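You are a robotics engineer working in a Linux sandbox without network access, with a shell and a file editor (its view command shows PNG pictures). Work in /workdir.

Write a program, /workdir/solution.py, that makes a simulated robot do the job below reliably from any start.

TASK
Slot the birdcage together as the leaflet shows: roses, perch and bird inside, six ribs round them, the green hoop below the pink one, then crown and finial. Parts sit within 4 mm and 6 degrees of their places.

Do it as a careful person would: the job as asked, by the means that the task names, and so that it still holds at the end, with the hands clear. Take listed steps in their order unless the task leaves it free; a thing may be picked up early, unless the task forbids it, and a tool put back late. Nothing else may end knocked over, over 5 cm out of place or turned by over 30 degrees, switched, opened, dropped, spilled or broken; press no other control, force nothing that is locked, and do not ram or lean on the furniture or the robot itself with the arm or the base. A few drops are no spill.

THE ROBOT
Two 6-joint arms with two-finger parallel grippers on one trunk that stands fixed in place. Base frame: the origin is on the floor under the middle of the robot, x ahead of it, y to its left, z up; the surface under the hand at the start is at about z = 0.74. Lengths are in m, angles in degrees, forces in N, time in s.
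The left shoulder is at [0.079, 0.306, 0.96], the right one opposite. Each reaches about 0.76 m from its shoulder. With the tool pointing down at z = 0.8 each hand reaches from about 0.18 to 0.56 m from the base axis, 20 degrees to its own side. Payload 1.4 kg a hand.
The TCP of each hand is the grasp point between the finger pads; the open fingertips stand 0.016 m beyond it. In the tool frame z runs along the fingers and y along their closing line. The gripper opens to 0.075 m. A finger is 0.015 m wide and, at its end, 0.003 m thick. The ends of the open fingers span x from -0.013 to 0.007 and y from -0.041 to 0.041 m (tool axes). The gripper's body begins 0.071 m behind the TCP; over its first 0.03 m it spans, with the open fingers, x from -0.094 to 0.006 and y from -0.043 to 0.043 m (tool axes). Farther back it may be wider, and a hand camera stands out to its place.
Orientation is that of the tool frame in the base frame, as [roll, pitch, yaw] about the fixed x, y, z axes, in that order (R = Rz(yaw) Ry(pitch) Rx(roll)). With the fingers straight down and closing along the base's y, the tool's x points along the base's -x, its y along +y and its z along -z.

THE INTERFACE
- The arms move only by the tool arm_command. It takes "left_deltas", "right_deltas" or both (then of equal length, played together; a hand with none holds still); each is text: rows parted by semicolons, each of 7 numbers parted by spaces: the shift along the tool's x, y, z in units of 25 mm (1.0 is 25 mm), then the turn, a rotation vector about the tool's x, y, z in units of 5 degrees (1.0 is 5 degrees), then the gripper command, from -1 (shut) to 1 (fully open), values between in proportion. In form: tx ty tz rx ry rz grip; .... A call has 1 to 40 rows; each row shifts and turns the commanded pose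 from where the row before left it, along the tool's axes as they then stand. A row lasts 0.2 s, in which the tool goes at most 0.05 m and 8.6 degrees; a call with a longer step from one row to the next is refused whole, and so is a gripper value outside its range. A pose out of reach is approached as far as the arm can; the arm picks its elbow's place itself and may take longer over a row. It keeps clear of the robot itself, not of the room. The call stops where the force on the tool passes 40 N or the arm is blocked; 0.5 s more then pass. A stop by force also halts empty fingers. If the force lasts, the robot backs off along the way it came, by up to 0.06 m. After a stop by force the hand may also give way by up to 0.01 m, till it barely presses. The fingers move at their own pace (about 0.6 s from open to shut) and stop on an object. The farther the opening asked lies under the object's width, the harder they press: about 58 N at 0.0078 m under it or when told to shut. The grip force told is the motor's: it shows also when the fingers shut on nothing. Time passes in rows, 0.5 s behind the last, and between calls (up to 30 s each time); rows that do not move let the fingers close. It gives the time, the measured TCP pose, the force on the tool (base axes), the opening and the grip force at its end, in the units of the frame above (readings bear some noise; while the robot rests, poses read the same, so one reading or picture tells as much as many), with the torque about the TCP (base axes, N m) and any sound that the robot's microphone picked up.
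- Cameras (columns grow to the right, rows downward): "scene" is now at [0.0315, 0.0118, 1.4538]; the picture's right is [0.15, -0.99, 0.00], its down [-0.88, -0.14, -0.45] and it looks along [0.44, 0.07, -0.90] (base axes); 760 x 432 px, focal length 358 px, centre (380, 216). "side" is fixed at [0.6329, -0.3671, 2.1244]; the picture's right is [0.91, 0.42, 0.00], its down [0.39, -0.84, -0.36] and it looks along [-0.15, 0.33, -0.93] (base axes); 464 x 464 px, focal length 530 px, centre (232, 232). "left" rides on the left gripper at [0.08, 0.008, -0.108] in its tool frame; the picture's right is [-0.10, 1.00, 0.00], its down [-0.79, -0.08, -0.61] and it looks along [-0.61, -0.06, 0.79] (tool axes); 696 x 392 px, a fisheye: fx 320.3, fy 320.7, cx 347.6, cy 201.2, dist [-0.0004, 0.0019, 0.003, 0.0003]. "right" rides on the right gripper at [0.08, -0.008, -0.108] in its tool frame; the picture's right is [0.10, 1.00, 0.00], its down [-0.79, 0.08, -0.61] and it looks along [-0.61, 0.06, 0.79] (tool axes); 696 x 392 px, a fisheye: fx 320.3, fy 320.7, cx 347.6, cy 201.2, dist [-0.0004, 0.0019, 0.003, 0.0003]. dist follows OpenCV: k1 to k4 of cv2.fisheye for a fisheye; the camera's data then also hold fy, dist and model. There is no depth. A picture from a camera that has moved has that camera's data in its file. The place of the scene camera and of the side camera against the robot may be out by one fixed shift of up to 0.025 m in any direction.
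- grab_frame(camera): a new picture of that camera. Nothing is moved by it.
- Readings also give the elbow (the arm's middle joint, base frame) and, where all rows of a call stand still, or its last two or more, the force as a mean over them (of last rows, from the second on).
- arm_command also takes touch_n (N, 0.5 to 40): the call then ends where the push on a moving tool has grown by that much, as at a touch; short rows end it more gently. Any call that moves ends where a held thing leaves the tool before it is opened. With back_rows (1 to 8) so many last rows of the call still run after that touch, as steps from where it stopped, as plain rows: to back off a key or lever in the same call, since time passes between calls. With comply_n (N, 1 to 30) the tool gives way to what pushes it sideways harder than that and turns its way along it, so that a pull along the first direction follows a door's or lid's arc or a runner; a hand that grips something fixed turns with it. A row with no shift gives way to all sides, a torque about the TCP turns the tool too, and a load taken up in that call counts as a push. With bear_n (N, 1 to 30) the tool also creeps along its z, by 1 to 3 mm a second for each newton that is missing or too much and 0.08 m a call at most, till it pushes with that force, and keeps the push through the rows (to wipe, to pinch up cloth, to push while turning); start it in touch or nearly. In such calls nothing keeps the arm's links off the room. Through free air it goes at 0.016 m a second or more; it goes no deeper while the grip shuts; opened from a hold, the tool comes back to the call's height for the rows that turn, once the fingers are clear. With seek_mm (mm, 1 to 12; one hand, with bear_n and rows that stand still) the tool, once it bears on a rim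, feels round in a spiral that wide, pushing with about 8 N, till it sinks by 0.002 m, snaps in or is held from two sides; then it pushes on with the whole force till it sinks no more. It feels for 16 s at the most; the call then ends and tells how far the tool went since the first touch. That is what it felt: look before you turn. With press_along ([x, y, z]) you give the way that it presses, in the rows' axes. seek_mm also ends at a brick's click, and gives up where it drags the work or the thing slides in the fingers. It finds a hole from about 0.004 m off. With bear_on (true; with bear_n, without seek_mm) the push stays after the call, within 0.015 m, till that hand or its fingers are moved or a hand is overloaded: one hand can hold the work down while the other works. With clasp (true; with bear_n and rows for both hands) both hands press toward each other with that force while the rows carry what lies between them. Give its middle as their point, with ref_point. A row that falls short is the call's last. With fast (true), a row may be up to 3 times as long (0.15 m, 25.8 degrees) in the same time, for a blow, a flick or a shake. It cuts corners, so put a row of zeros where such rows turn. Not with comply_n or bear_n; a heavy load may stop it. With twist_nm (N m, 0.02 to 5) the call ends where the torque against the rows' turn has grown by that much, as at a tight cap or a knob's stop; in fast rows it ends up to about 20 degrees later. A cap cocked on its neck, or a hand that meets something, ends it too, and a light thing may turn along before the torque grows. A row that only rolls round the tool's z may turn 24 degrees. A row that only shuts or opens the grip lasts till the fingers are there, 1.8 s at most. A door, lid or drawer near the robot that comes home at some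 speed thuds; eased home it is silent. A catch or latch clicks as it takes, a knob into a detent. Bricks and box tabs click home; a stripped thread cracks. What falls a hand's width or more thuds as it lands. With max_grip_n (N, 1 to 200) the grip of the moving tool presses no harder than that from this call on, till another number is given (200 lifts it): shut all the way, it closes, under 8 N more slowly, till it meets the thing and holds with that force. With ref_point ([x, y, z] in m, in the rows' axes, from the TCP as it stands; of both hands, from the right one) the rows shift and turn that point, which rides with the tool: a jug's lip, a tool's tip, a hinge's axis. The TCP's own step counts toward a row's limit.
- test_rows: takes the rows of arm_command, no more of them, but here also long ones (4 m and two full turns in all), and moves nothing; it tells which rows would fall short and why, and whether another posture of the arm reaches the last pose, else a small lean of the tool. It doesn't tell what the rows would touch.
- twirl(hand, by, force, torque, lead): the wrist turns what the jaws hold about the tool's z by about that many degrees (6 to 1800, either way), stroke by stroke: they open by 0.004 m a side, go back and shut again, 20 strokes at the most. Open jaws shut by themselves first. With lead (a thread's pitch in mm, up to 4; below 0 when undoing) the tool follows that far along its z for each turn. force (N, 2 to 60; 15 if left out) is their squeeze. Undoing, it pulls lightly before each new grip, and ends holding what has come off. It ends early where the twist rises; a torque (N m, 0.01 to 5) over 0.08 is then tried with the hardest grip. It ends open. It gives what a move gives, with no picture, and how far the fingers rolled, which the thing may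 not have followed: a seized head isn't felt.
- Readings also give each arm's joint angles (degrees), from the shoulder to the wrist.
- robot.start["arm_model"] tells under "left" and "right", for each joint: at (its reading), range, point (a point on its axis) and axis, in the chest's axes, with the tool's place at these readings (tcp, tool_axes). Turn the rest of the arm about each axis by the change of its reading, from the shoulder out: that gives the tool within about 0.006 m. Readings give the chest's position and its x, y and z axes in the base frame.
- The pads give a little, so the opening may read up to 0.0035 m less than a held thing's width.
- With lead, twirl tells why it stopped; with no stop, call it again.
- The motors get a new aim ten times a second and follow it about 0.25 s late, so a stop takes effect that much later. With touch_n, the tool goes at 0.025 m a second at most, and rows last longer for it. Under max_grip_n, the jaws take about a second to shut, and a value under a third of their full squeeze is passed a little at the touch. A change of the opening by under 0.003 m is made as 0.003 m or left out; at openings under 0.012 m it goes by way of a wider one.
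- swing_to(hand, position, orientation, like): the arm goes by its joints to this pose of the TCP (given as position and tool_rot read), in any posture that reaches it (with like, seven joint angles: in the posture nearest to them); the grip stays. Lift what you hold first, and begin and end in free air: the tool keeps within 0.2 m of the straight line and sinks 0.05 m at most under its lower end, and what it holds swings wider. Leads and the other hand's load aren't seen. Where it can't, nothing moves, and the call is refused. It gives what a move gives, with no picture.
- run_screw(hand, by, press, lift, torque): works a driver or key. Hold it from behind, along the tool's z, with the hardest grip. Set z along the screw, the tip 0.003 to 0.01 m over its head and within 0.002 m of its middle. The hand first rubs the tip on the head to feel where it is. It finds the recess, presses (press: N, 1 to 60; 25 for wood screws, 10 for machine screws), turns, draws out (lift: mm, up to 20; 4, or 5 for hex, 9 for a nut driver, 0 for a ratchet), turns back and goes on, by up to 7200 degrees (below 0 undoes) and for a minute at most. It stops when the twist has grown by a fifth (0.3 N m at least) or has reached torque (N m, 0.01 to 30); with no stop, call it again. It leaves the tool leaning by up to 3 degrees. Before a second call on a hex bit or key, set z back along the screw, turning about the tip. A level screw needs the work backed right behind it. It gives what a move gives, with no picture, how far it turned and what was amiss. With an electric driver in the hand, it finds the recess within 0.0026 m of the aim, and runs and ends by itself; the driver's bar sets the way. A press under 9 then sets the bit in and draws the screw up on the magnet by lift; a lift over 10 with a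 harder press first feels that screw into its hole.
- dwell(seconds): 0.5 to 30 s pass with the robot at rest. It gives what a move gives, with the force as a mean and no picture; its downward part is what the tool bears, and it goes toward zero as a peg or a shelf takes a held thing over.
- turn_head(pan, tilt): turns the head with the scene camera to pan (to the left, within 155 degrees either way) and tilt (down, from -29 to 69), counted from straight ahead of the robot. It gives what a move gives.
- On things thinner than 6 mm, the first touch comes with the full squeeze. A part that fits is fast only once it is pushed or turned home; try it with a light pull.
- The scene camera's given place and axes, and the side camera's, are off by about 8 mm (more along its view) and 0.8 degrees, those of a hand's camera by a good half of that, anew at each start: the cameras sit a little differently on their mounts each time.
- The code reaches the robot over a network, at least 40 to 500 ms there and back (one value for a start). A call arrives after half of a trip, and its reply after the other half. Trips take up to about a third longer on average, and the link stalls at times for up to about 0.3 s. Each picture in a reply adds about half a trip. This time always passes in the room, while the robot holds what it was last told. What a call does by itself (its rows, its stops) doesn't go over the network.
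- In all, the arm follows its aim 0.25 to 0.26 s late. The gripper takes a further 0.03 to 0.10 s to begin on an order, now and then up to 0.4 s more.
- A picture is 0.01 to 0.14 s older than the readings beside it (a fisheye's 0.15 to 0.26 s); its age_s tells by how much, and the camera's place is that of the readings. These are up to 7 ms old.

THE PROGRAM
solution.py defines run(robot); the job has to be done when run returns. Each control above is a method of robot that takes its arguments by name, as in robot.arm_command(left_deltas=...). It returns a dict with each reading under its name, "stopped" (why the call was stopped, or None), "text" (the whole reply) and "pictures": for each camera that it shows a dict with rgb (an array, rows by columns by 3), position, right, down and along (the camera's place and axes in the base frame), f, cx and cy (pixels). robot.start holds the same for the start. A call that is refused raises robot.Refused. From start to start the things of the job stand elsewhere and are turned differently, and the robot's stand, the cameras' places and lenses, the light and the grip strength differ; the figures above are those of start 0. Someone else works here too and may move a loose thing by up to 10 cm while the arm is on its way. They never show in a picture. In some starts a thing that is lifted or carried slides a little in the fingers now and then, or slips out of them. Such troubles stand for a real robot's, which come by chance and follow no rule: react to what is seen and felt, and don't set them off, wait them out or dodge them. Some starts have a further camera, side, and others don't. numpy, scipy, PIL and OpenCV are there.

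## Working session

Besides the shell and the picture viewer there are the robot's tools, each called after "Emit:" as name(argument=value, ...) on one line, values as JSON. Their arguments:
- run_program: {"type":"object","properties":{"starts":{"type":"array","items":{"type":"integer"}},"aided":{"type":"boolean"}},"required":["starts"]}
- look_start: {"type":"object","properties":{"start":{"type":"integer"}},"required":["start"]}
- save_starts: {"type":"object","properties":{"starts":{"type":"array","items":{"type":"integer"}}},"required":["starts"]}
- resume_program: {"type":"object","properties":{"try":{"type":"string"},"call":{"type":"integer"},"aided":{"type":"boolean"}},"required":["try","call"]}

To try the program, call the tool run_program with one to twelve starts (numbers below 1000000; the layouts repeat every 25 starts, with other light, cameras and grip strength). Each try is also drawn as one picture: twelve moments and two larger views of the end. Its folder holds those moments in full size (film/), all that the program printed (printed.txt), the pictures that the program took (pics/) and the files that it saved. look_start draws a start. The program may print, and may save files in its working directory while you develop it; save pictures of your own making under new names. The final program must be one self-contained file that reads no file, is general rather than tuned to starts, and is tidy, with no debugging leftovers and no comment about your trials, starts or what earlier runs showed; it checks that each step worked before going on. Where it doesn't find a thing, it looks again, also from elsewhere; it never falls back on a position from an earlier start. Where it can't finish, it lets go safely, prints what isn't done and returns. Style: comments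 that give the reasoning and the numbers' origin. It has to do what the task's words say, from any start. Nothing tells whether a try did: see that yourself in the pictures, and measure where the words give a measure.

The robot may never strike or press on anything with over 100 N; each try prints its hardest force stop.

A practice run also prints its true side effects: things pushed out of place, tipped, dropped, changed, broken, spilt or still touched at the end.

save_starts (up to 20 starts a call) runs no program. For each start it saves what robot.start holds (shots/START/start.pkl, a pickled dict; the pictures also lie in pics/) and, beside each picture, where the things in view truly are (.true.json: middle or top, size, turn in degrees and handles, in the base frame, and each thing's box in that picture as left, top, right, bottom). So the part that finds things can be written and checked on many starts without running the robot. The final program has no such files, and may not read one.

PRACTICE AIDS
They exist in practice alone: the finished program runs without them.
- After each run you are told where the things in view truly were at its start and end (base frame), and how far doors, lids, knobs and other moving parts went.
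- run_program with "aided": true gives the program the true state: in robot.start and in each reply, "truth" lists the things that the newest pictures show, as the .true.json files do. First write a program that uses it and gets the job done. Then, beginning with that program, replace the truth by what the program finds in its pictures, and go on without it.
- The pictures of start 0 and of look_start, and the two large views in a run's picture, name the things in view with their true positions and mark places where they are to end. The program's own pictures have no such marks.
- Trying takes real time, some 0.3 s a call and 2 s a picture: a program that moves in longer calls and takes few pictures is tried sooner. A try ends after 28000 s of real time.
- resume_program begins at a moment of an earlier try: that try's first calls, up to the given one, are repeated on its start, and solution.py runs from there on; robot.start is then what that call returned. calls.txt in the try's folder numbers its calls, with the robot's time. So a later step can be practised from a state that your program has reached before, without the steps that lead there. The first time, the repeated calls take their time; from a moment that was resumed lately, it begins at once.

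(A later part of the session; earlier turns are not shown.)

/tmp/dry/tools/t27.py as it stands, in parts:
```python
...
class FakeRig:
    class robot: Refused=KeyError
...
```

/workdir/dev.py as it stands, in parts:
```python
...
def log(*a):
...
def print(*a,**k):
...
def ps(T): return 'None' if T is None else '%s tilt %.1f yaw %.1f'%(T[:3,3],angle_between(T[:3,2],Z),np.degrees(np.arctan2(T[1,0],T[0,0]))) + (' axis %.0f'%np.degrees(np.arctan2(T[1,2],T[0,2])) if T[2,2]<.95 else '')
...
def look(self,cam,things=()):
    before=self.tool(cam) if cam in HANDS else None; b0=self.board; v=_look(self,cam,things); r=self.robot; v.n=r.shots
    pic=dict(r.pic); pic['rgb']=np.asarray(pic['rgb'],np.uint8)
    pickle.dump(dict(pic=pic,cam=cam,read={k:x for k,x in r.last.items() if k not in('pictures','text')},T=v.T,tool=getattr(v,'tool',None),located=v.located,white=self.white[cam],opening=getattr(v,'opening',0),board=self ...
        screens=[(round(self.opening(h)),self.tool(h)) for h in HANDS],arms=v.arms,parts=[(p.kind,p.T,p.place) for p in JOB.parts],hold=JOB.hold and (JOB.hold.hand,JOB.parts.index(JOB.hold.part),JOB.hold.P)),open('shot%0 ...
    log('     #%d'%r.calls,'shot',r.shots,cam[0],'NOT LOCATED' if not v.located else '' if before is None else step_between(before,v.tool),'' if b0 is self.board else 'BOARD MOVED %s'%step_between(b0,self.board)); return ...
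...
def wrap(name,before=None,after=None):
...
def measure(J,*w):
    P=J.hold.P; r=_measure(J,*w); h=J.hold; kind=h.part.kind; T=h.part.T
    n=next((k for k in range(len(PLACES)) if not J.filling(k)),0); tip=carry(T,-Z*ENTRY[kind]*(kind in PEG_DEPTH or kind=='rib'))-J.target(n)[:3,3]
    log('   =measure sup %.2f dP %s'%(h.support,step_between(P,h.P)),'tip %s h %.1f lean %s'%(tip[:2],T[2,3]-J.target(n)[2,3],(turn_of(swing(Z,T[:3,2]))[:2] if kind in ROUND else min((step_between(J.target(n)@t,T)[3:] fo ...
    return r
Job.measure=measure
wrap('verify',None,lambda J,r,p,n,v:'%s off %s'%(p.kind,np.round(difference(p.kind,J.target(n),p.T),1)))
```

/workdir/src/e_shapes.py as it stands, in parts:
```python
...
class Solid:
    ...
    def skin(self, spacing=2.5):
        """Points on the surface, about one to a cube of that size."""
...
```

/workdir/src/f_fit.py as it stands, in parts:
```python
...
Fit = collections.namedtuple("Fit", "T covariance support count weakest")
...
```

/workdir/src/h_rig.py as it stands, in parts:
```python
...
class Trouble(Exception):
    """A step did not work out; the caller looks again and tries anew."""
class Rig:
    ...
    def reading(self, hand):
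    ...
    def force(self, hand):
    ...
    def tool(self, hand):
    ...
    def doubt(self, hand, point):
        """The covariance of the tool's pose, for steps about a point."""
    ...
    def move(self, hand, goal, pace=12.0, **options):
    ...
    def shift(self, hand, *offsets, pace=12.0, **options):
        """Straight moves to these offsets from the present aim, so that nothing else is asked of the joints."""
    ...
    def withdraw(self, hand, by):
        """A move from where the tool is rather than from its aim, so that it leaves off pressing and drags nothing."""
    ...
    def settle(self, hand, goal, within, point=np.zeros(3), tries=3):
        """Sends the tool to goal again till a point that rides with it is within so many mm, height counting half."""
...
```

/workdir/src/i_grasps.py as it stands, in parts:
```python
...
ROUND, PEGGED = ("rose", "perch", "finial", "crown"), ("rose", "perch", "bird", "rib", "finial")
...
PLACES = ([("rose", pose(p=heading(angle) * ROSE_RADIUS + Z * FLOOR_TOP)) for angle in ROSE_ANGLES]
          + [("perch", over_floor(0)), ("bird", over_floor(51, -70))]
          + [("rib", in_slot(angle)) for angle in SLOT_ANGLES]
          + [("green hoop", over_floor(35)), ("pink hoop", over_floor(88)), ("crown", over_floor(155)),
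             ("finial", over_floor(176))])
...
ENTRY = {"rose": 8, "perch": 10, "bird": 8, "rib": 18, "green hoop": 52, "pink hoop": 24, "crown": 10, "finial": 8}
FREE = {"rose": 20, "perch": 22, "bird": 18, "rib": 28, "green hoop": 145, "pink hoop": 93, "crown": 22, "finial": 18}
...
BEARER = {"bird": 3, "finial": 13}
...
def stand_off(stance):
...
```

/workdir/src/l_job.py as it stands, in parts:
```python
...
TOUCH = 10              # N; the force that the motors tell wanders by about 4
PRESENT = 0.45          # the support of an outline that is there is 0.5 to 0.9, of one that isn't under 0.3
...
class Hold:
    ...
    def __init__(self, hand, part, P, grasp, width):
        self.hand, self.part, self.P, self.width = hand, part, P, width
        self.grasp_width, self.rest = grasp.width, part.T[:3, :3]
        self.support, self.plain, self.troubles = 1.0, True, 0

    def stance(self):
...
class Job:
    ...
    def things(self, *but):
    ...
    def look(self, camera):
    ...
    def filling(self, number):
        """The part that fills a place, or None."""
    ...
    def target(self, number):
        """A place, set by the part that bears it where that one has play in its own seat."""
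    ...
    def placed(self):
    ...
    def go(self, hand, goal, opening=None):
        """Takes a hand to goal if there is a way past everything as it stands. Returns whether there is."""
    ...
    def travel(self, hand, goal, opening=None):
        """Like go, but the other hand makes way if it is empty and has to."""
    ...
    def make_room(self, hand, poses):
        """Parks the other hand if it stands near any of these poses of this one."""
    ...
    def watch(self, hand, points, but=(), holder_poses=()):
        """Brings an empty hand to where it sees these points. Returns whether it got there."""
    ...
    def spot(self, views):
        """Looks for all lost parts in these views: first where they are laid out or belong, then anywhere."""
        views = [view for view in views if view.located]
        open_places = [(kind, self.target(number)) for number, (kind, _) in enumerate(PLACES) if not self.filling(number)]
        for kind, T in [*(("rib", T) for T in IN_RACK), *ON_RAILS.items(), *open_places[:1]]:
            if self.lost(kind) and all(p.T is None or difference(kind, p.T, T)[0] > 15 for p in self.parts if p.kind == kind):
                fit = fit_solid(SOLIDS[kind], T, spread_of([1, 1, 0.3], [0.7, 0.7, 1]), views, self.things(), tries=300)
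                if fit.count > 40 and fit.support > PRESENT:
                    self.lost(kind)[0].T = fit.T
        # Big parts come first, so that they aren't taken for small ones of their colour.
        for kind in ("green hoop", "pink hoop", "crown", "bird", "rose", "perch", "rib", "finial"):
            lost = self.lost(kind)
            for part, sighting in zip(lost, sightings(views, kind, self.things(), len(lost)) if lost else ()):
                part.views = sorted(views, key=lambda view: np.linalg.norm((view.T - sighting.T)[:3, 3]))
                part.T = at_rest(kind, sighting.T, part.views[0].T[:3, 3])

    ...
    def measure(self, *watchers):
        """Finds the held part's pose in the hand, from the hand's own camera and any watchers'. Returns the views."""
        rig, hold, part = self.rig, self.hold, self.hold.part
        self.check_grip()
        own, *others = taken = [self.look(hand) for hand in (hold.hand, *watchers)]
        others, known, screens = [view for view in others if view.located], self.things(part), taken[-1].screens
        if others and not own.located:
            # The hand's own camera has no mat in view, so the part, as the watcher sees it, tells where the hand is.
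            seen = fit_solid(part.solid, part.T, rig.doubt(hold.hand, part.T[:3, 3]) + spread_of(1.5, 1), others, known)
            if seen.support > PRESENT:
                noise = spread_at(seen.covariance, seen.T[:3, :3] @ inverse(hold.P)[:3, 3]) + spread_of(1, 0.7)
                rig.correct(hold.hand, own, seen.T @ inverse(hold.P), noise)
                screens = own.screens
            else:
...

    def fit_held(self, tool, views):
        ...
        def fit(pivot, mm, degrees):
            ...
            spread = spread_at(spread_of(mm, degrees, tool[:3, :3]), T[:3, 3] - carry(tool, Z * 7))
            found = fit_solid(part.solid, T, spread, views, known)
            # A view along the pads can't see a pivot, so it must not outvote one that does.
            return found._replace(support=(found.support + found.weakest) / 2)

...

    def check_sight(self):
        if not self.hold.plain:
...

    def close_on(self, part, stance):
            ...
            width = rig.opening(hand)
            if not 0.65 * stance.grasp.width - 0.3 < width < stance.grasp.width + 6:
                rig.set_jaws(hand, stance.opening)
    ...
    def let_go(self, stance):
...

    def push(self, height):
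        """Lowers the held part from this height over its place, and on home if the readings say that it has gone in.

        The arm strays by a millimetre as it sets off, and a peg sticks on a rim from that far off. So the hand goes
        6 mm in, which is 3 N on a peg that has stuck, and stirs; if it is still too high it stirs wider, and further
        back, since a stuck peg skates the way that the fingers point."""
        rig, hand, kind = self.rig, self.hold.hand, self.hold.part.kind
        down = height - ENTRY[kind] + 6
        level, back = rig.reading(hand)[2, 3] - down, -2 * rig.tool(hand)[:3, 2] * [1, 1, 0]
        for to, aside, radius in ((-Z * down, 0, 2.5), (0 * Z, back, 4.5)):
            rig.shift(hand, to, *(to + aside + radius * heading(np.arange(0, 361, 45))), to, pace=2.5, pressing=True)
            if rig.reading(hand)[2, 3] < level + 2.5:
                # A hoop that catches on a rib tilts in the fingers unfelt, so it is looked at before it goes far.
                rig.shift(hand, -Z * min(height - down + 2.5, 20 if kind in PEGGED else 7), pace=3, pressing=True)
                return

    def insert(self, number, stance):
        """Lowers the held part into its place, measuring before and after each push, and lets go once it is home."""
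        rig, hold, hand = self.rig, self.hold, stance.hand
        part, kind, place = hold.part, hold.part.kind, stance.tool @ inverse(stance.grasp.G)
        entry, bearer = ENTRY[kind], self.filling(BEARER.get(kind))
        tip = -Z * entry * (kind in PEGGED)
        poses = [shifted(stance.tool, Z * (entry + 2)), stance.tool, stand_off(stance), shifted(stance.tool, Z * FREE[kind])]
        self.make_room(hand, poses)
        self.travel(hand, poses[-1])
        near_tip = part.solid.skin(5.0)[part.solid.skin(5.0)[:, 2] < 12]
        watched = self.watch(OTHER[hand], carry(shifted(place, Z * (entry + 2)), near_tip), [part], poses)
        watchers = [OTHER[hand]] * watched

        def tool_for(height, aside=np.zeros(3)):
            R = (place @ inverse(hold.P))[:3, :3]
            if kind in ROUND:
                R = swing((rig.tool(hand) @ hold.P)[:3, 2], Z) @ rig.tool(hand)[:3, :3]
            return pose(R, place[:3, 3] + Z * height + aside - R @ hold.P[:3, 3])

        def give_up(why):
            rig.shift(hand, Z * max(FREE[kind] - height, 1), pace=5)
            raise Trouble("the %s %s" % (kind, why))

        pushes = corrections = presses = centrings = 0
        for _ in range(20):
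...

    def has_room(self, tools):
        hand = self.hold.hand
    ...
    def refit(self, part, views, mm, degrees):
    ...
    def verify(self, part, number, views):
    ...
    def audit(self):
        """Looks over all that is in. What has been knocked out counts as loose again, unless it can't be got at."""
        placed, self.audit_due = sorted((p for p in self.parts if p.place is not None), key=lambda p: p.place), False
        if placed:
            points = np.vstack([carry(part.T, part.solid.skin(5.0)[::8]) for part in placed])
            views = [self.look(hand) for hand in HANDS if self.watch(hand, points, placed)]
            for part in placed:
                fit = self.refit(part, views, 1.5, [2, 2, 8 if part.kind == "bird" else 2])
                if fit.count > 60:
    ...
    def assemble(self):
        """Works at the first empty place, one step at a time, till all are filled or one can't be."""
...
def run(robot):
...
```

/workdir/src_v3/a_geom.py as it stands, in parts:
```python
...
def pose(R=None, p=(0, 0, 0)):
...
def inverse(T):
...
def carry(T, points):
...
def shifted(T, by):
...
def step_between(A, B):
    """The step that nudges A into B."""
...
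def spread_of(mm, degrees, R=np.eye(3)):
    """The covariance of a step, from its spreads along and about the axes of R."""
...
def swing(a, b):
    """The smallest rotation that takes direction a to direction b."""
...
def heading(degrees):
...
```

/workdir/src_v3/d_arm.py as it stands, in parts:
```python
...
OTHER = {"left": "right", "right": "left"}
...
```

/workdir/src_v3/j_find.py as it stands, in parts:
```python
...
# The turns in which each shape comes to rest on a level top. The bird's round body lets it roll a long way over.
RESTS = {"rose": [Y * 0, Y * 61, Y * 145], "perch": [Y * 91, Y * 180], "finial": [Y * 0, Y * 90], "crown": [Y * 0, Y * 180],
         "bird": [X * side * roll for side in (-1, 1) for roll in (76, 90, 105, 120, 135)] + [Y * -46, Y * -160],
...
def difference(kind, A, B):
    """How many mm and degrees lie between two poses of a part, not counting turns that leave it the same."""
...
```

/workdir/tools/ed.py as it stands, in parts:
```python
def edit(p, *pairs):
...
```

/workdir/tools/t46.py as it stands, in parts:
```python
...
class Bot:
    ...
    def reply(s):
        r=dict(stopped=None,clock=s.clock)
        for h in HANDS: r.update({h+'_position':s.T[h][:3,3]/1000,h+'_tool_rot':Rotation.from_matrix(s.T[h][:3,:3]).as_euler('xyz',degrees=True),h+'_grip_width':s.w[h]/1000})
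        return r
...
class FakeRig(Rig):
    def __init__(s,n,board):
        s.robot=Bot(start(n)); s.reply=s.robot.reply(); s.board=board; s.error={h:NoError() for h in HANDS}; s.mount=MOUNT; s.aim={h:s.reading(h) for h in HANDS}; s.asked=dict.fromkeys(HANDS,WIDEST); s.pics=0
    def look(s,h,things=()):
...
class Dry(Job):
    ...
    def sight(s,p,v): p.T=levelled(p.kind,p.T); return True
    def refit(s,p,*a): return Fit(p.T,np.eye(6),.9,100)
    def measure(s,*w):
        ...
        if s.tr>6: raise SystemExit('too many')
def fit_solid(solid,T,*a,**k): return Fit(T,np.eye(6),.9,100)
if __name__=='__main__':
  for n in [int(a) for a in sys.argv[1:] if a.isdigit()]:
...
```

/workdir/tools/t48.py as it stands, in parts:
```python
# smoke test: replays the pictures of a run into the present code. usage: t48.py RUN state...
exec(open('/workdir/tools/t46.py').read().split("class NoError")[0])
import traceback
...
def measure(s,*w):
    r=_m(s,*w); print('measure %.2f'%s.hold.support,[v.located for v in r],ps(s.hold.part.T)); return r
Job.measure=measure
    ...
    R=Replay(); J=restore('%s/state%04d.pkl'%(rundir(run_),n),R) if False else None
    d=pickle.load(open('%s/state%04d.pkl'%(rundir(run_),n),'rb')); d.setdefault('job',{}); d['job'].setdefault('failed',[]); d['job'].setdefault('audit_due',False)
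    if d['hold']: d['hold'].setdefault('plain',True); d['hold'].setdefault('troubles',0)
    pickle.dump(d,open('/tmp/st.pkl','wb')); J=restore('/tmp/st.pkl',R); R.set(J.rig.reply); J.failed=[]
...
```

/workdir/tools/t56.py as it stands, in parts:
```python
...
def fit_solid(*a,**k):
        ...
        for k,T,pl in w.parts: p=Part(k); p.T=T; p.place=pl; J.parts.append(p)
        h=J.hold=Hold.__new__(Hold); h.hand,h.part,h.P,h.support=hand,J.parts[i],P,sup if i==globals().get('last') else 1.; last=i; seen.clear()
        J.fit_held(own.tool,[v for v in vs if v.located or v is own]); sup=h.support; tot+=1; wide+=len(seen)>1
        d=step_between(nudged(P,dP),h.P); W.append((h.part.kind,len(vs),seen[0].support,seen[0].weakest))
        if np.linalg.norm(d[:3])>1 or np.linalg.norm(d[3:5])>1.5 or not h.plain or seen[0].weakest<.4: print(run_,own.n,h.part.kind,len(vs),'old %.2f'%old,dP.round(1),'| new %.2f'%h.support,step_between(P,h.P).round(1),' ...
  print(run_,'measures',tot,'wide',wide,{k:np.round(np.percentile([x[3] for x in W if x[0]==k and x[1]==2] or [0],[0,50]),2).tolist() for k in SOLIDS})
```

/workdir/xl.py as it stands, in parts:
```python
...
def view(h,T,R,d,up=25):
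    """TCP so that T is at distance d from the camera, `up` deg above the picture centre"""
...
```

```bash
cd /workdir && python tools/t52.py 16s44 16s25 15s39 16s30 15s48 | cut -c1-150 | head -70
```

```text
16s44  0 rose       z14   56/1/r-8     (-0.1 +0.5 h10.8) | -9: -0.5 +0.4 -10.2 | -5: +0.5 -0.5 -1.2 -> (+0.0 -0.1 h0.0) dP 0.7
16s44  1 rose       z14   44/16/r-7    (-0.3 +0.1 h9.8) | -8: +0.0 -0.7 -8.8 | -5: +0.2 +0.4 -1.5 -> (-0.2 -0.0 h-0.1) dP 0.8
16s44  2 rose       z16   32/-16/r-5   (+0.4 +0.3 h11.1) | -9: -0.2 -0.2 -9.7 | -5: +0.4 +0.0 -2.2 -> (-0.2 -0.3 h-0.7) dP 0.9
16s44  3 perch      z48   73/46/r-10   (-0.1 +0.4 h11.9) | -8: +1.0 -0.0 -6.7 | -7: -0.2 +0.2 -5.9 -> (-0.5 -0.5 h-0.3) dP 0.9
16s44  4 bird       z13   29/-71/r-5   (+0.0 +0.1 h9.5) | -7: -0.4 -1.5 -8.6 | -4: +1.5 +0.9 -1.6 -> (-0.2 -0.3 h0.1) dP 2.8
16s44  5 rib        z121  44/30/r-7    (-0.2 +0.5 h20.6) | -9: -0.1 -0.4 -10.2 | -14: +0.2 +0.1 -11.3 -> (-0.0 +0.2 h-0.3) dP 0.1
16s44  6 rib        z73   74/60/r-10   (-0.3 -0.5 h20.8) | -9: +1.2 -0.8 -9.6 | -14: +0.5 -0.1 -11.4 -> (+0.0 +0.2 h0.4) dP 1.2
16s44  7 rib        z45   60/89/r-9    (+0.0 +0.5 h21.0) | -9: +1.1 +0.3 -9.9 | -15: -0.1 +0.2 -11.6 -> (+0.3 -0.2 h0.6) dP 0.5
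16s44  8 rib        z44   60/30/r-9    (-0.2 -0.5 h20.4) | -8: +0.5 +0.3 -7.7 | -14: -0.3 +0.1 -13.8 -> (-0.0 -0.1 h-0.2) dP 0.5
16s44  9 rib        z45   60/-29/r-9   (+0.2 +0.6 h20.7) | -9: +2.5 +0.3 -7.5 | -14: -0.2 -0.7 -13.2 -> (+0.3 -0.0 h-0.5) dP 2.1
16s44  10 rib       z47   61/-90/r-9   (-0.5 -0.6 h20.3) | -8: -0.3 +0.6 -10.0 | -15: +0.8 -0.5 -10.8 -> (+0.2 -0.1 h-0.6) dP 0.4
16s44  11 green hoop  z5    51/-1/r-8    (+0.5 -0.5 h52.9) | -7: -0.4 +0.7 -5.6 | -7: -0.4 -0.4 -6.9 -> (+0.1 -0.4 h41.4) dP 0.1
16s44  12 pink hoop  z5    35/0/r-6     (+0.1 -0.6 h26.3) | -8: -0.2 +0.4 -6.9 | -7: -0.5 -0.6 -5.8 -> (-1.0 -0.5 h14.6) dP 0.1
16s44  13 crown     z12   40/30/r-6    (-0.6 +0.1 h12.9) | -9: +0.2 +0.3 -11.0 | -6: +2.7 +0.2 -2.4 -> (+2.7 +0.7 h-0.5) dP 0.4
16s44  14 finial    z12   49/-45/r-8   (-0.6 +0.2 h9.3) | -7: +0.2 +1.1 -7.6 | -5: +2.1 -0.3 -0.2 -> (+1.6 -1.8 h1.3) dP 0.3
16s25  0 rose       z15   44/-61/r-7   (+0.1 +0.0 h10.4) | -8: +0.1 +0.3 -9.2 | -4: -0.5 +0.2 -1.6 -> (-0.3 +0.3 h-0.2) dP 0.7
16s25  1 rose       z16   21/-102/r-4  (+0.7 +1.0 h11.1) | -9: -0.2 -0.5 -9.8 | -5: -0.3 +0.4 -2.0 -> (+0.6 +1.0 h0.1) dP 0.4
16s25  2 rose       z18   10/59/r2     (+0.9 +0.4 h10.7) | -9: +0.4 +0.0 -9.3 | -5: -0.3 +0.1 -1.2 -> (+0.2 -0.1 h0.5) dP 0.2
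16s25  3 perch      z50   49/120/r8    (-0.4 -0.0 h12.4) | -8: +0.4 -0.7 -9.1 | -7: +0.4 +0.3 -5.1 -> (-0.0 +0.2 h-1.0) dP 0.9
16s25  4 bird       z14   30/-68/r-5   (+0.1 +1.0 h9.3) | -7: +1.1 +1.3 -5.6 | -5: -0.7 -1.0 -3.2 -> (+0.3 +2.2 h1.4) dP 2.1
16s25  5 rib        z120  45/30/r-7    (+0.6 -0.3 h19.8) | -8: +0.3 +0.2 -6.0 | -14: -0.4 -0.1 -14.2 -> (-0.3 -0.1 h-0.1) dP 0.1
16s25  6 rib        z73   74/61/r-10   (-0.5 -0.3 h20.8) | -9: +1.2 -0.6 -6.4 | -15: -0.0 -0.1 -13.9 -> (+0.0 -0.0 h1.8) dP 1.3
16s25  7 rib        z70   73/86/r-10   (+0.3 -0.1 h20.7) | -9: -0.3 +0.1 -6.8 | -15: +0.3 +0.5 -14.4 -> (+0.3 -0.3 h-0.1) dP 0.2
16s25  8 rib        z69   45/30/r-7    (+0.6 +0.8 h19.9) | -8: +0.1 -0.5 -8.2 | -14: -0.2 +0.3 -12.2 -> (+0.4 +0.4 h-0.1) dP 0.4
16s25  9 rib        z69   45/-30/r-7   (-0.7 -0.1 h20.8) | -9: +0.1 -0.3 -9.4 | -14: -0.0 +0.4 -12.2 -> (+0.8 -0.6 h-0.8) dP 0.4
16s25  10 rib       z68   45/-90/r-7   (-0.5 -0.3 h21.1) | -9: -0.3 +1.0 -10.6 | -14: +0.9 -0.9 -11.0 -> (-0.0 -1.0 h-0.0) dP 0.3
16s25  11 green hoop  z5    35/0/r-6     (+0.9 +0.6 h53.4) | -7: -1.0 -0.9 -7.9 | -7: -0.5 +0.6 -6.0 -> (-1.2 -1.2 h39.8) dP 0.2
16s25  12 pink hoop  z5    30/1/r-5     (+0.7 +0.7 h25.7) | -8: +1.2 -0.9 -6.6 | -7: -1.0 -0.0 -7.1 -> (+2.7 -1.7 h12.5) dP 0.1
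16s25  13 crown     z7    42/-30/r-7   (+1.3 +0.8 h15.0) | -11: +5.0 -0.1 -3.8 | 0: +0.5 -2.2 +0.1 -> (+7.2 -4.9 h16.4) dP 7.2
16s25  13 crown     z5    38/-85/r-6   (+0.5 -1.2 h13.6) | -10: +4.4 -0.6 -2.1 | 0: +0.3 -0.0 +0.1 -> (+0.6 -4.9 h14.0) dP 0.9
16s25  13 crown     z5    38/-85/r-6   (+1.3 -1.3 h13.9) | -10: +1.4 -2.1 -3.6 | 0: +1.3 -1.0 -0.1 -> (-0.1 -4.3 h13.5) dP 2.1
16s25  13 crown     z5    38/-85/r-6   (+0.5 -2.2 h13.9) | -10: +0.7 -0.7 -5.5 | 0: +1.5 -1.2 -0.5 -> (-0.9 -6.4 h12.5) dP 3.8
16s25  13 crown     z5    38/-85/r-6   (-1.2 +0.5 h13.4) | -9: -0.3 +1.4 -6.3 | 0: -2.1 +0.3 -0.5 -> (+2.1 +6.0 h13.1) dP 8.0
16s25  13 crown     z5    38/-85/r-6   (-2.4 +0.1 h12.6) | -9: +2.9 -0.1 -2.7 | 0: +0.3 -0.9 -0.2 | 9: -0.6 +0.1 +3.8 -> (-3.3 -1.5 h13.7) dP 2.0
15s39  0 rose [state 5]  z16   44/60/r-7    (-0.3 +1.2 h10.5) | -12: -0.5 +1.0 -10.2 -> (-0.7 -0.7 h0.0) dP 0.4
15s39  1 rose [state 27]  z16   1/14/r0      (-0.8 -0.1 h8.8) | -11: -0.8 -0.6 -7.5 -> (+0.3 -0.2 h1.9) dP 0.2
15s39  2 rose [state 54]  z15   43/0/r-7     (-0.8 +0.7 h10.2) | -12: -1.0 -1.1 -9.7 -> (-0.7 +0.6 h1.0) dP 0.2
15s39  3 perch [state 85]  z27   63/32/r-9    (+0.5 +0.7 h11.4) | -13: +0.6 +0.5 -12.7 -> (-0.0 +0.9 h-0.9) dP 2.0
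15s39  4 bird [state 110]  z23   68/-15/r-5   (-0.8 -0.4 h10.4) | -12: +2.3 -0.8 -3.7 -> (+2.9 -3.3 h7.7) dP 0.9
15s39  4 bird [state 110]  z23   68/-15/r-5   (-0.1 +0.5 h9.7) | -12: +0.4 +0.8 -10.3 -> (+1.4 -0.0 h-0.2) dP 1.4
15s39  4 bird [state 110]  z15   16/-77/r-3   (-1.0 -0.1 h10.3) | -12: +0.0 +1.8 -10.6 -> (+1.1 -1.2 h-0.3) dP 1.0
15s39  5 rib [state 175]  z98   75/30/r-10   (-0.4 +0.8 h20.9) | -23: +0.6 +0.1 -20.4 -> (+0.6 +2.1 h0.9) dP 0.5
15s39  6 rib [state 211]  z73   74/59/r-10   (-0.5 -0.7 h20.7) | -23: +1.3 +0.2 -21.2 -> (+0.1 +0.4 h0.4) dP 0.9
15s39  7 rib [state 246]  z70   46/90/r-7    (+0.3 -0.9 h20.5) | -23: +0.8 +0.5 -20.9 -> (+0.3 +0.2 h0.4) dP 0.2
15s39  8 rib [state 269]  z96   46/31/r-7    (+0.2 +0.4 h20.8) | -23: +0.9 -0.3 -20.5 -> (+0.8 +1.1 h0.6) dP 0.2
15s39  9 rib [state 292]  z68   60/-30/r-9   (+0.4 +0.5 h19.6) | -22: +1.1 -1.2 -6.0 -> (+0.3 +0.3 h13.1) dP 0.6
15s39  10 rib [state 320]  z67   45/-90/r-7   (+0.5 -0.2 h20.8) | -23: +0.8 -1.6 -20.5 -> (-0.1 -0.9 h1.1) dP 0.2
15s39  11 green hoop [state 345]  z8    36/-1/r-6    (+0.5 -0.4 h54.3) | -14: +0.9 -1.1 -13.7 -> (+1.0 -0.8 h41.0) dP 0.1
15s39  12 pink hoop [state 377]  z4    36/-1/r-6    (+0.5 +0.1 h26.2) | -14: +1.5 +0.1 -13.1 -> (+2.7 -1.0 h13.1) dP 0.1
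15s39  13 crown [state 402]  z13   16/91/r3     (-0.2 -0.0 h13.1) | -14: -0.6 +0.1 -13.1 -> (+0.5 -1.5 h0.2) dP 0.5
15s39  14 finial [state 432]  z10   48/-75/r-7   (-0.7 -0.2 h8.9) | -11: +4.3 +2.9 -3.0 -> (+3.7 -5.8 h8.0) dP 0.7
15s39  14 finial [state 432]  z10   48/-75/r-7   (+0.4 +0.0 h11.0) | -13: +0.3 +0.0 -10.8 -> (+0.4 -0.9 h0.3) dP 1.5
16s30  0 rose       z14   45/61/r-7    (+0.3 -0.0 h10.7) | -9: -0.4 +0.1 -8.5 | -4: -0.1 +0.6 -2.3 -> (-0.3 -1.2 h0.1) dP 0.4
16s30  1 rose       z18   9/-60/r2     (+0.8 -0.7 h10.8) | -9: -0.2 +0.5 -8.2 | -4: +0.5 +0.1 -2.6 -> (+0.7 +0.6 h-0.1) dP 0.5
16s30  2 rose       z19   7/-136/r1    (+0.6 +0.1 h11.0) | -9: +1.2 +0.4 -9.7 | -4: +0.1 +0.1 -1.1 -> (+0.1 -0.6 h-0.3) dP 0.5
16s30  4 bird       z19   77/-9/r3     (+0.9 -0.0 h10.8) | -9: -0.4 -0.2 -9.0 | -5: +0.0 +0.5 -3.6 -> (+2.8 -2.2 h-0.6) dP 1.8
15s48  0 rose [state 5]  z16   44/0/r-7     (-0.3 +0.4 h10.7) | -13: +0.0 -0.5 -11.0 -> (+0.2 -0.3 h-0.2) dP 0.7
15s48  1 rose [state 27]  z15   44/60/r-7    (-0.5 -0.3 h10.8) | -13: -0.1 -1.4 -11.7 -> (-0.0 -0.5 h-0.2) dP 0.5
15s48  2 rose [state 51]  z17   9/44/r2      (-0.6 +0.0 h10.1) | -12: +0.4 +0.3 -10.9 -> (-0.4 -0.6 h0.0) dP 0.4
15s48  3 perch [state 84]  z46   72/46/r-10   (-0.3 +0.3 h13.1) | -15: +0.1 +1.3 -14.5 -> (+0.5 -0.1 h-1.1) dP 1.3
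15s48  4 bird [state 128]  z22   66/83/r-4    (-1.0 +0.1 h8.9) | -11: -0.5 -0.1 -9.2 -> (-1.4 +0.2 h0.7) dP 1.7
15s48  4 bird [state 128]  z10   60/110/r-9   (+0.3 -0.5 h9.9) | -12: +0.6 -0.9 -10.4 -> (+0.2 +1.0 h-0.0) dP 0.2
15s48  5 rib [state 177]  z148  90/30/r-10   (-0.3 -0.3 h19.7) | -22: +0.5 -0.2 -20.7 -> (+1.6 -0.0 h-0.4) dP 0.2
```

```bash
cd /workdir && grep -n "def follow_cage\|def fit_held\|def withdraw" src/*.py && cat > /tmp/e4.py <<'EOF'
exec(open('/workdir/tools/ed.py').read())
edit('src/l_job.py',
(('''            found = fit_solid(part.solid, T, spread, views, known)
''','    def check_sight'),'''            return fit_solid(part.solid, T, spread, views, known)

        def worth(f):
            return (f.support + f.weakest) / 2      # a view along the pads can't see a pivot, and mustn't outvote one that does

        def merit(f):
            return worth(f) - 0.07 - 0.004 * min(difference(part.kind, f.T, tool @ hold.P)[1], 25)

        loose = 0.5 if part.solid.radius > 50 else 1.0
        best = fit(0, [1.2, 0.7, 1.2], np.array([2, 3, 2]) * loose)
        if worth(best) < np.clip(hold.worth - 0.08, 0.55, 0.7):
            wider = [fit(pivot, [4, 1, 4], np.array([5, 9, 5]) * loose) for pivot in (0, -20 * loose, 20 * loose)]
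            if max(f.support for f in [best, *wider]) < PRESENT:
                wider += [fit(pivot, [5, 1, 5], [6, 9, 6]) for pivot in (-90, -65, -40, -20, 20, 40, 65, 90)]
            best = max(wider, key=merit) if max(map(merit, wider)) > worth(best) else best
        if best.support > 0.3 and best.count > 30:
            hold.P, hold.worth = inverse(tool) @ best.T, worth(best)
        part.T, hold.plain = tool @ hold.P, best.support > 0.3 or best.count < 60

'''),
('self.support, self.plain, self.troubles = 1.0, True, 0','''self.worth, self.plain = 1.0, True      # how well its outline fitted last time, and whether it could be made out
        self.troubles = 0'''),
('''        others, known, screens = [view for view in others if view.located], self.things(part), taken[-1].screens
''','''        others, screens = [view for view in others if view.located], taken[-1].screens
'''),
('''            seen = fit_solid(part.solid, part.T, rig.doubt(hold.hand, part.T[:3, 3]) + spread_of(1.5, 1), others, known)
''','''            spread = rig.doubt(hold.hand, part.T[:3, 3]) + spread_of(1.5, 1)
            seen = fit_solid(part.solid, part.T, spread, others, self.things(part))
'''),
('''            if not 0.65 * stance.grasp.width - 0.3 < width < stance.grasp.width + 6:''',
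 '''            if not 0.65 * stance.grasp.width - 0.9 < width < stance.grasp.width + 6:        # the pads give a little'''),
(('    def push(self, height):','    def has_room'),'''    def push(self, height):
        """Lowers the held part from this height over its place, step by step; if it sticks, lifts it back.

        The arm strays by a millimetre as it sets off, and a peg sticks on a rim from that far off. So the hand goes
        6 mm in, which is 3 N on a peg that has stuck, and stirs. Whenever it stays too high it stirs once more, wider
        and further back, since a stuck peg skates the way that the fingers point."""
        rig, hand, kind = self.rig, self.hold.hand, self.hold.part.kind
        top, back = rig.reading(hand)[2, 3], -2 * rig.tool(hand)[:3, 2] * [1, 1, 0]
        circle, first = heading(np.arange(0, 361, 45)), height - ENTRY[kind] + 6

        def sunk():
            return top - rig.reading(hand)[2, 3]

        # A hoop that catches on a rib tilts in the fingers unfelt, so it is looked at before it goes far.
        last = height + 2.5 if kind in PEGGED else min(height + 2.5, first + 7)
        depths = np.linspace(first, last, int((last - first) / 8) + 2)
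        for step, depth in zip(np.diff(depths, prepend=0), depths):
            stir = [*(2.5 * circle - Z * step), -Z * step] if depth == first else []
            rig.shift(hand, -Z * step, *stir, pace=2.5, pressing=True)
            if sunk() < min(depth, height) - 3:
                rig.shift(hand, *(back + (4.5 if depth == first else 2.5) * circle), 0 * Z, pace=2.5, pressing=True)
                if sunk() < min(depth, height) - 3.5:
                    return rig.withdraw(hand, Z * sunk())

    def insert(self, number, stance):
        """Lowers the held part into its place, measuring before and after each push, and lets go once it is home."""
        rig, hold, hand = self.rig, self.hold, stance.hand
        part, kind, place = hold.part, hold.part.kind, stance.tool @ inverse(stance.grasp.G)
        entry, bearer, twin = ENTRY[kind], self.filling(BEARER.get(kind)), inverse(self.target(number)) @ place
        tip = -Z * entry * (kind in PEGGED)
        poses = [shifted(stance.tool, Z * (entry + 2)), stance.tool, stand_off(stance), shifted(stance.tool, Z * FREE[kind])]
        self.make_room(hand, poses)
        self.travel(hand, poses[-1])
        near_tip = part.solid.skin(5.0)[part.solid.skin(5.0)[:, 2] < 12]
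        watched = self.watch(OTHER[hand], carry(shifted(place, Z * (entry + 2)), near_tip), [part], poses)
        watchers = [OTHER[hand]] * watched

        def tool_for(height, aside=np.zeros(3)):
            R = (place @ inverse(hold.P))[:3, :3]
            if kind in ROUND:
                R = swing((rig.tool(hand) @ hold.P)[:3, 2], Z) @ rig.tool(hand)[:3, :3]
            return pose(R, place[:3, 3] + Z * height + aside - R @ hold.P[:3, 3])

        def give_up(why):
            rig.withdraw(hand, Z * (max(FREE[kind] - height, 0) + 2 * rig.force(hand)))     # the arm gives 2 mm a newton
            raise Trouble("the %s %s" % (kind, why))

        pushes = corrections = presses = centrings = 0
        for _ in range(20):
            views = self.measure(*watchers)
            self.follow_cage(views)
            if bearer:
                fit = self.refit(bearer, views, [1, 1, 0.3], 1)
                bearer.T = fit.T if fit.support > PRESENT else bearer.T
            place = self.target(number) @ twin
            height, off = part.T[2, 3] - place[2, 3], (carry(part.T, tip) - place[:3, 3]) * [1, 1, 0]
            lean, aside = difference(kind, place, part.T)[1], heading(140.0 * pushes) * 1.2 * (pushes >= 2)
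            is_in = height < entry - 3 and np.linalg.norm(off) < (6 if height < 2.5 else 4)
            if not hold.plain:
                give_up("can't be made out in the fingers")
            elif is_in and height < (2.5 if presses else 1.3):
                # The ribs have play in their slots, so what rests on them is drawn to the middle before it is let go.
                drift = (part.T - rig.floor)[:3, 3] * [1, 1, 0]
                if kind in ("rose", "perch", "bird", "rib") or centrings == 2 or np.linalg.norm(drift) < 1.4:
                    break
                centrings += 1
                rig.shift(hand, -1.2 * drift, pace=2, pressing=True)
            elif pushes + presses >= 6 or lean > 15:
                give_up("doesn't go into its place")
            elif rig.force(hand) > 2 * TOUCH or corrections >= 2 and height > entry + 6:
                give_up("meets something over its place")
            elif is_in:
                presses += 1
                rig.move(hand, tool_for(-2.5), pace=3, touch_n=2 * TOUCH, pressing=True)
            elif height < entry + 0.5:
                # It may be in touch, and would drag the cage along if it went sideways now.
                rig.withdraw(hand, Z * (entry + 3 - height))
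            elif not self.has_room(np.array([tool_for(0), tool_for(entry + 2.5)])):
                give_up("has turned too far in the fingers")
            elif height < entry + 5.5 and lean < 4 and np.linalg.norm(off - aside) < 1.0 + 0.3 * corrections:
                pushes, corrections = pushes + 1, 0
                self.push(height)
            else:
                corrections += 1
                goal = tool_for(entry + 2.5, aside)
                if rig.move(hand, goal, pace=5 if height < entry + 20 else 10, touch_n=1.5 * TOUCH) is None:
                    rig.settle(hand, goal, 0.6, carry(hold.P, tip), 2)
        else:
            give_up("doesn't come to stand over its place")
        self.let_go(stance)
        views = [self.look(camera) for camera in (hand, *watchers)]
        if difference(kind, place, self.target(number))[1] < 5:
            self.verify(part, number, views)
        else:
            part.T = self.refit(part, views, 2, 2).T        # the bird was put in facing elsewhere, to be turned next

'''),
('''        placed, self.audit_due = sorted((p for p in self.parts if p.place is not None), key=lambda p: p.place), False
''','''        placed, self.audit_due = self.placed(), False
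'''),
('''            for part in placed:
                fit = self.refit(part, views, 1.5''','''            self.follow_cage(views)
            for part in placed:
                fit = self.refit(part, views, 1.5'''),
('''        views = [view for view in views if view.located]
        open_places''','''        views = [view for view in views if view.located]
        self.follow_cage(views)
        open_places'''))
edit('src/j_find.py',(', "crown": [Y * 0, Y * 180],',', "crown": [Y * 0],'))
edit('dev.py',('%(h.support,step_between(P,h.P))','%(h.worth,step_between(P,h.P))'),
('board=self.board,truth','board=self.board,floor=self.floor,truth'),
("wrap('verify'","""_fc=Job.follow_cage
def follow_cage(J,v):
    f=J.rig.floor; _fc(J,v)
    if J.rig.floor is not f: log('   CAGE MOVED',ps(J.rig.floor))
Job.follow_cage=follow_cage
wrap('push',lambda J,h:h)
wrap('verify'"""))
edit('tools/t56.py',("h.hand,h.part,h.P,h.support=","h.hand,h.part,h.P,h.worth="),("sup=h.support;","sup=h.worth;"),("%h.support,","%h.worth,"))
edit('tools/t46.py',("s.board=board; s.error","s.board=board; s.floor=np.eye(4); s.error"),("def refit(s,p,*a): return Fit(p.T,np.eye(6),.9,100)","def refit(s,p,*a): return Fit(p.T,np.eye(6),.9,100,.9)\n    def follow_cage(s,v): pass"),
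("return Fit(T,np.eye(6),.9,100)\nif","return Fit(T,np.eye(6),.9,100,.9)\nif"),("h+'_grip_width':s.w[h]/1000}","h+'_grip_width':s.w[h]/1000,h+'_wrist_force':[0,0,1]}"))
edit('tools/t48.py',("'measure %.2f'%s.hold.support","'measure %.2f'%s.hold.worth"),("d['hold'].setdefault('plain',True);","d['hold'].setdefault('plain',True); d['hold'].setdefault('worth',1.);"),("d.setdefault('job',{});","d.setdefault('job',{}); d['rig'].setdefault('floor',np.eye(4));"))
EOF
python /tmp/e4.py
grep -E "FILL 4|  pick bird|hand_over|  insert|set_down|PRINT|=verify bird|=refit bird" runs/016_start25/log.txt | sed -n '4,16p' | cut -c1-200; awk '/FILL 4/{f=1} /FILL 5/{f=0} f' runs/016_start25/log.txt | tail -32 | cut -c1-170
```

```text
src/h_rig.py:159:    def withdraw(self, hand, by):
src/l_job.py:88:    def follow_cage(self, views):
src/l_job.py:250:    def fit_held(self, tool, views):
  842   set_down l w14 @[-4, 0, 21] 19/-51/r-3 open 32 c1.9
 1029   insert r w16 @[-3, 0, 50] 49/120/r8 open 34 c3.1
 1170 FILL 4 bird t=264
 1171   pick bird at [-135.7 -159.6   14.7] tilt 103.5 yaw -2.4 axis -93: r w53 @[0, 5, 23] 14/103/r-2 open 71 c4.4
 1253   hand_over giver 35/102/r0 [ -82. -151.  174.] taker l w22 @[-3, 0, 14] 79/-6/r5 open 40 c1.5 c7.4
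 1371   insert l w22 @[-2, 0, 14] 30/-68/r-5 open 40 c1.6
 1504    =refit bird sup 0.77 n 208 off  [ 0.6  0.2 75.4] tilt 2.7 yaw -70.1
 1504    =verify bird off [3.8 2.7]
 1516    =refit bird sup 0.86 n 186 off [ 1.4 -1.  -1.4] 1.30
 1544   hand_over giver 75/-78/r-8 [ -25. -230.  124.] taker r w4 @[-8, 0, 120] 53/68/r-6 open 22 c2.7 c6.8
 1633   insert r w4 @[-8, 0, 120] 45/30/r-7 open 22 c1.7
 1777   hand_over giver 75/-78/r0 [ -25. -230.   84.] taker r w14 @[1, -9, 73] 4/14/r0 open 32 c6.7 c10.7
 1988   insert r w14 @[1, -10, 73] 74/61/r-10 open 32 c1.7
 1445      #159 shot 62 r [ 0.2 -0.  -0.   0.   0.  -0. ] 
 1445    =measure sup 0.59 dP [-0.1  0.  -0.1 -0.1 -0.3 -0. ] tip [0.1 1. ] h 9.3 lean [-0.1 -0.2 -0. ]
 1446    =refit perch sup 0.93 n 156 off [ 0.2  0.2 -1.2] 0.30
 1465      #160 arm l 13  F [ 1. -2.  0.] w 20.8/21N 
 1470      #161 arm l 2  F [-1.  0.  2.] w 20.8/21N 
 1473      #162 shot 63 l [ 0.1 -0.5  0.4 -0.1 -0.1 -0. ] 
 1476      #163 shot 64 r [ 0.1 -0.1  0.  -0.  -0.  -0. ] 
 1477    =measure sup 0.55 dP [ 1.   0.1 -1.1 -0.   2.1  0.1] tip [0.3 2.2] h 1.4 lean [ 1.7  0.3 -0.2]
 1477    =refit perch sup 0.92 n 146 off [ 0.8 -0.3 -1.2] 0.80
 1486      #164 arm l 2 {'touch_n': 20} F [-1.  1.  2.] w 20.8/21N 
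 1489      #165 shot 65 l [-0.1 -0.4  0.2  0.  -0.  -0. ] 
 1492      #166 shot 66 r [ 0. -0. -0. -0.  0. -0.] 
 1492    =measure sup 0.62 dP [ 0.8  0.2 -0.8 -0.9  6.7  0.1] tip [1.9 0.1] h 1.2 lean [6.2 0.8 0.2]
 1492    =refit perch sup 0.94 n 152 off [ 1.1 -1.2 -1. ] 3.20
 1497      #167 arm l 1 {'max_grip_n': 200} F [-0.  0.  1.] w 39.7/0N 
 1499      #168 arm l 4  F [ 0. -1. -0.] w 39.7/0N 
 1501      #169 shot 67 l [-0.1  0.  -0.4  0.   0.1  0. ] 
 1503      #170 shot 68 r [-0. -0.  0. -0. -0. -0.] 
 1504    =refit bird sup 0.77 n 208 off  [ 0.6  0.2 75.4] tilt 2.7 yaw -70.1
 1504    =verify bird off [3.8 2.7]
 1504   audit  [state 170] t=332
 1507      #171 arm l 2  F [-2.  2.  0.] w 39.7/0N 
 1507    =watch True 24/-60/r-4 [-23.  26. 151.]
 1510      #172 shot 69 l [ 0.3 -1.  -0.7 -0.4 -0.2 -0.2] 
 1513      #173 arm r 3  F [3. 2. 1.] w 69.8/0N 
 1513    =watch True 24/75/r-4 [ -35. -104.  228.]
 1515      #174 shot 70 r [-0.   0.4 -0.8  0.   0.1  0.3] 
 1515    =refit rose sup 0.88 n 71 off [-0.   0.5 -0.7] 0.70
 1515    =refit rose sup 0.87 n 53 off [ 0.7  0.8 -0.7] 0.80
 1516    =refit rose sup 0.91 n 97 off [ 0.4 -0.5 -0.1] 0.80
 1516    =refit perch sup 0.88 n 85 off [ 0.4 -0.3 -1.6] 0.70
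 1516    =refit bird sup 0.86 n 186 off [ 1.4 -1.  -1.4] 1.30
```

```bash
cd /workdir && cat > tools/t57.py <<'EOF'
# bird only dry run. usage: t57.py layouts
exec(open('/workdir/tools/t46.py').read().split("if __name__")[0])
class Done(Exception): pass
class B(Dry):
    def fetch(s,n):
        if n>4: raise Done
        Dry.fetch(s,n)
    def audit(s): s.audit_due=False
for n in map(int,sys.argv[1:]):
    J=B(n)
    for k in range(4): p=J.loose(PLACES[k][0])[0]; p.T,p.place=PLACES[k][1],k
    print('\n',n,ps(J.loose('bird')[0].T),end='')
    try: J.assemble(); print('GAVE UP',end='')
    except Done: print('t%d cpu%d'%(J.rig.robot.clock,time.time()-J.t0),end='',flush=True)
    except SystemExit as e: print(e,end='')
EOF
export OMP_NUM_THREADS=1 OPENBLAS_NUM_THREADS=1; (python tools/t57.py $(seq 0 12) > /tmp/a.txt 2>&1 & python tools/t57.py $(seq 13 24) > /tmp/b.txt 2>&1; wait); cat /tmp/a.txt /tmp/b.txt | sed 's/[0-9]* bird t[0-9]*\/[0-9]*s://' | cut -c1-260
```

```text
 0 [-136.6 -159.5   15.1] tilt 105.0 yaw -2.0
 PICK b r w53 @[0,5,24] 30/84/r-5 o71 c4.1 -> meet 5.9 55/100/r0 l w22 @[-3,0,14] 64/9/r7 o40 c1.6 [RRT 3 2s] -> in 30/-70/r-5 o40 c1.6 t50 cpu10
 1 [-181.8 -183.3   15.1] tilt 105.0 yaw 52.0
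 PICK b r w2 @[-20,6,16] 16/-160/r-1 o20 c3.6 -> meet 7.4 55/100/r-7 l w14 @[10,-1,29] 63/-86/r-4 o32 c2.8 -> in 45/-50/r-7 o32 c1.0 t56 cpu7
 2 [-214.4 -129.3   15.1] tilt 105.0 yaw 96.0
 PICK b r w2 @[-20,6,16] 16/-116/r-1 o20 c2.8 -> meet 6.9 35/100/r-5 l w14 @[11,0,30] 67/-73/r-1 o32 c2.9 [RRT 3 0s] -> in 30/-70/r-5 o32 c1.1 t52 cpu7
 3 [-112.2  206.6   19. ] tilt 116.0 yaw -144.0
 PICK b l w2 @[-22,6,16] 26/-54/r2 o20 c2.9 -> in 90/-10/r-4 o20 c8.0 PICK b r w14 @[10,-1,28] 60/100/r-9 o32 c3.1 [RRT 4 7s] [RRT 3 0s] -> in 60/-50/r-9 o32 c1.4 t67 cpu16
 4 [-165.   -60.    12.1] tilt 0.0 yaw -70.0
 PICK b l w14 @[10,-1,29] 45/-50/r-7 o32 c1.8 -> in 45/-50/r-7 o32 c1.0 t27 cpu3
 5 [-115.6 -168.5   19. ] tilt 116.0 yaw 56.0
 PICK b r w2 @[-22,6,16] 26/146/r2 o20 c3.3 -> in 90/80/r-4 o20 c11.0 PICK b r w22 @[0,0,13] 60/-10/r-9 o40 c1.4 -> in 60/110/r-9 o40 c1.6 t68 cpu9
 6 [-229.8 -111.5    8.3] tilt 84.0 yaw 153.0
 PICK b r w2 @[-23,6,17] 14/155/r2 o20 c2.8 -> in 84/79/r-4 o20 c7.8 PICK b r w22 @[0,0,14] 45/-25/r-7 o40 c1.5 -> in 45/110/r-7 o40 c1.6 t63 cpu9
 7 [-114.1 -263.4   15.1] tilt 105.0 yaw 156.0
 PICK b r w2 @[-22,6,16] 15/-114/r1 o20 c2.8 -> in 90/80/r-4 o20 c13.2 PICK b r w22 @[1,0,14] 15/-10/r-3 o40 c1.4 -> in 15/110/r-3 o40 c1.9 t63 cpu9
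 8 [-212.5   -0.1   21.5] tilt 135.0 yaw 177.0
 PICK b r w23 @[8,2,14] 22/106/r2 o41 c3.0 -> meet 9.5 75/40/r0 l w2 @[-24,-5,18] 67/-91/r8 o20 c5.2 -> in 78/-8/r-4 o20 c1.7 t57 cpu7
 9 [-120.5  177.6   19. ] tilt 116.0 yaw 34.0
 PICK b l w53 @[0,4,19] 6/-105/r-1 o71 c3.8 -> meet 5.9 75/-40/r-5 r w22 @[1,0,14] 53/102/r7 o40 c1.9 -> in 15/110/r-3 o40 c1.9 t55 cpu7
 10 [-108.6  177.5   15.1] tilt 105.0 yaw -97.0
 PICK b l w2 @[-25,5,18] 39/-54/r-6 o20 c3.2 -> in 78/-57/r4 o20 c9.0 [RRT 3 0s] PICK b r w22 @[-3,0,14] 15/5/r-3 o40 c1.4 [RRT 3 2s] -> in 15/-70/r-3 o40 c3.0 t63 cpu11
 11 [-222.4  -60.3    1.5] tilt 76.0 yaw -68.0
 PICK b l w53 @[0,5,23] 14/-158/r2 o71 c4.6 -> meet 6.7 55/-120/r0 r w22 @[1,0,14] 59/-5/r6 o40 c1.8 [RRT 3 1s] -> in 30/110/r-5 o40 c1.8 t51 cpu7
 12 [-153.5 -292.9   15.1] tilt 105.0 yaw 43.0
 PICK b r w2 @[-22,6,16] 15/133/r1 o20 c2.8 -> in 90/80/r-4 o20 c13.3 PICK b r w22 @[1,0,14] 15/-10/r-3 o40 c1.4 -> in 15/110/r-3 o40 c1.9 t68 cpu8
 13 [-178.3  254.6   15.1] tilt 105.0 yaw 132.0
 PICK b l w2 @[-20,6,16] 16/-80/r-1 o20 c2.8 -> in 96/-24/r-4 o20 c10.4 PICK b r w22 @[-3,0,14] 15/80/r-3 o40 c1.5 [RRT 4 5s] -> in 15/-70/r-3 o40 c2.3 t65 cpu15
 14 [-194.8  -53.3   11.4] tilt 88.0 yaw -10.0
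 PICK b r w34 @[-3,5,8] 2/-100/r0 o44 c5.4 -> meet 12.7 75/100/r-5 l w53 @[0,-2,21] 66/-103/r-8 o71 c7.1 -> in 46/12/r-7 o71 c1.5 t56 cpu5
 15 [-232.2   26.6    5.3] tilt 91.0 yaw 17.0
 PICK b r w23 @[8,-5,20] 18/-68/r1 o41 c3.8 -> in 73/18/r-5 o41 c2.5 t29 cpu3
 16 [-246.7 -211.9    9.1] tilt 105.0 yaw -17.0
 PICK b r w23 @[9,-5,17] 16/-174/r3 o41 c2.7 -> meet 10.0 55/80/r0 l w2 @[-27,-3,19] 36/-39/r-4 o20 c6.1 -> in 69/-38/r2 o20 c2.6 t47 cpu5
 17 [-68.5 173.8  15.1] tilt 105.0 yaw 91.0
 PICK b l w53 @[1,2,17] 45/-9/r-7 o63 c7.4 -> meet 6.7 75/-60/r0 r w22 @[1,0,14] 65/94/r9 o40 c2.3 -> in 30/110/r-5 o40 c2.3 t58 cpu6
 18 [-145.1 -263.6   15.1] tilt 105.0 yaw 5.0
 PICK b r w53 @[0,5,20] 2/-179/r0 o71 c3.5 -> meet 6.6 75/20/r-5 l w22 @[-4,0,18] 47/-106/r6 o40 c1.8 -> in 30/-70/r-5 o40 c1.4 t59 cpu7
 19 [-192.7 -239.6   15.1] tilt 105.0 yaw 59.0
 PICK b r w53 @[0,4,19] 15/-47/r-3 o71 c3.8 -> meet 6.3 75/40/r-5 l w22 @[-4,0,18] 55/-101/r7 o40 c2.1 -> in 30/-70/r-5 o40 c1.6 t53 cpu7
 20 [-165.   -60.    12.1] tilt 0.0 yaw -70.0
 PICK b l w22 @[-4,0,18] 30/-70/r-5 o40 c1.8 -> in 30/-70/r-5 o40 c1.4 t31 cpu3
 21 [-231.7  -64.5    1.3] tilt 75.0 yaw 3.0
 PICK b r w23 @[9,5,20] 15/144/r3 o41 c3.1 -> in 66/68/r-4 o41 c8.2 PICK b r w22 @[0,0,13] 60/-10/r-9 o40 c1.4 -> in 60/110/r-9 o40 c1.6 t66 cpu8
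 22 [-202.  -155.4    7.5] tilt 76.0 yaw 146.0
 PICK b r w53 @[0,5,23] 2/167/r0 o71 c3.3 -> in 75/97/r-10 o71 c7.7 PICK b r w22 @[1,0,14] 15/5/r-3 o40 c1.4 -> in 15/110/r-3 o40 c1.9 t58 cpu7
 23 [-227.3 -206.8    1.5] tilt 76.0 yaw -27.0
 PICK b r w23 @[9,5,19] 14/178/r1 o41 c5.8 -> in 82/97/r-5 o41 c8.4 PICK b r w22 @[0,0,14] 45/20/r-7 o40 c1.5 -> in 45/110/r-7 o40 c1.5 t68 cpu8
 24 [-211.5  -48.1    8.5] tilt 103.0 yaw -114.0
 PICK b r w2 @[-23,6,17] 24/-60/r3 o20 c3.5 -> in 84/-26/r-4 o20 c7.6 PICK b r w14 @[10,-1,28] 60/70/r-9 o32 c1.8 -> in 60/-50/r-9 o32 c1.4 t67 cpu7
```

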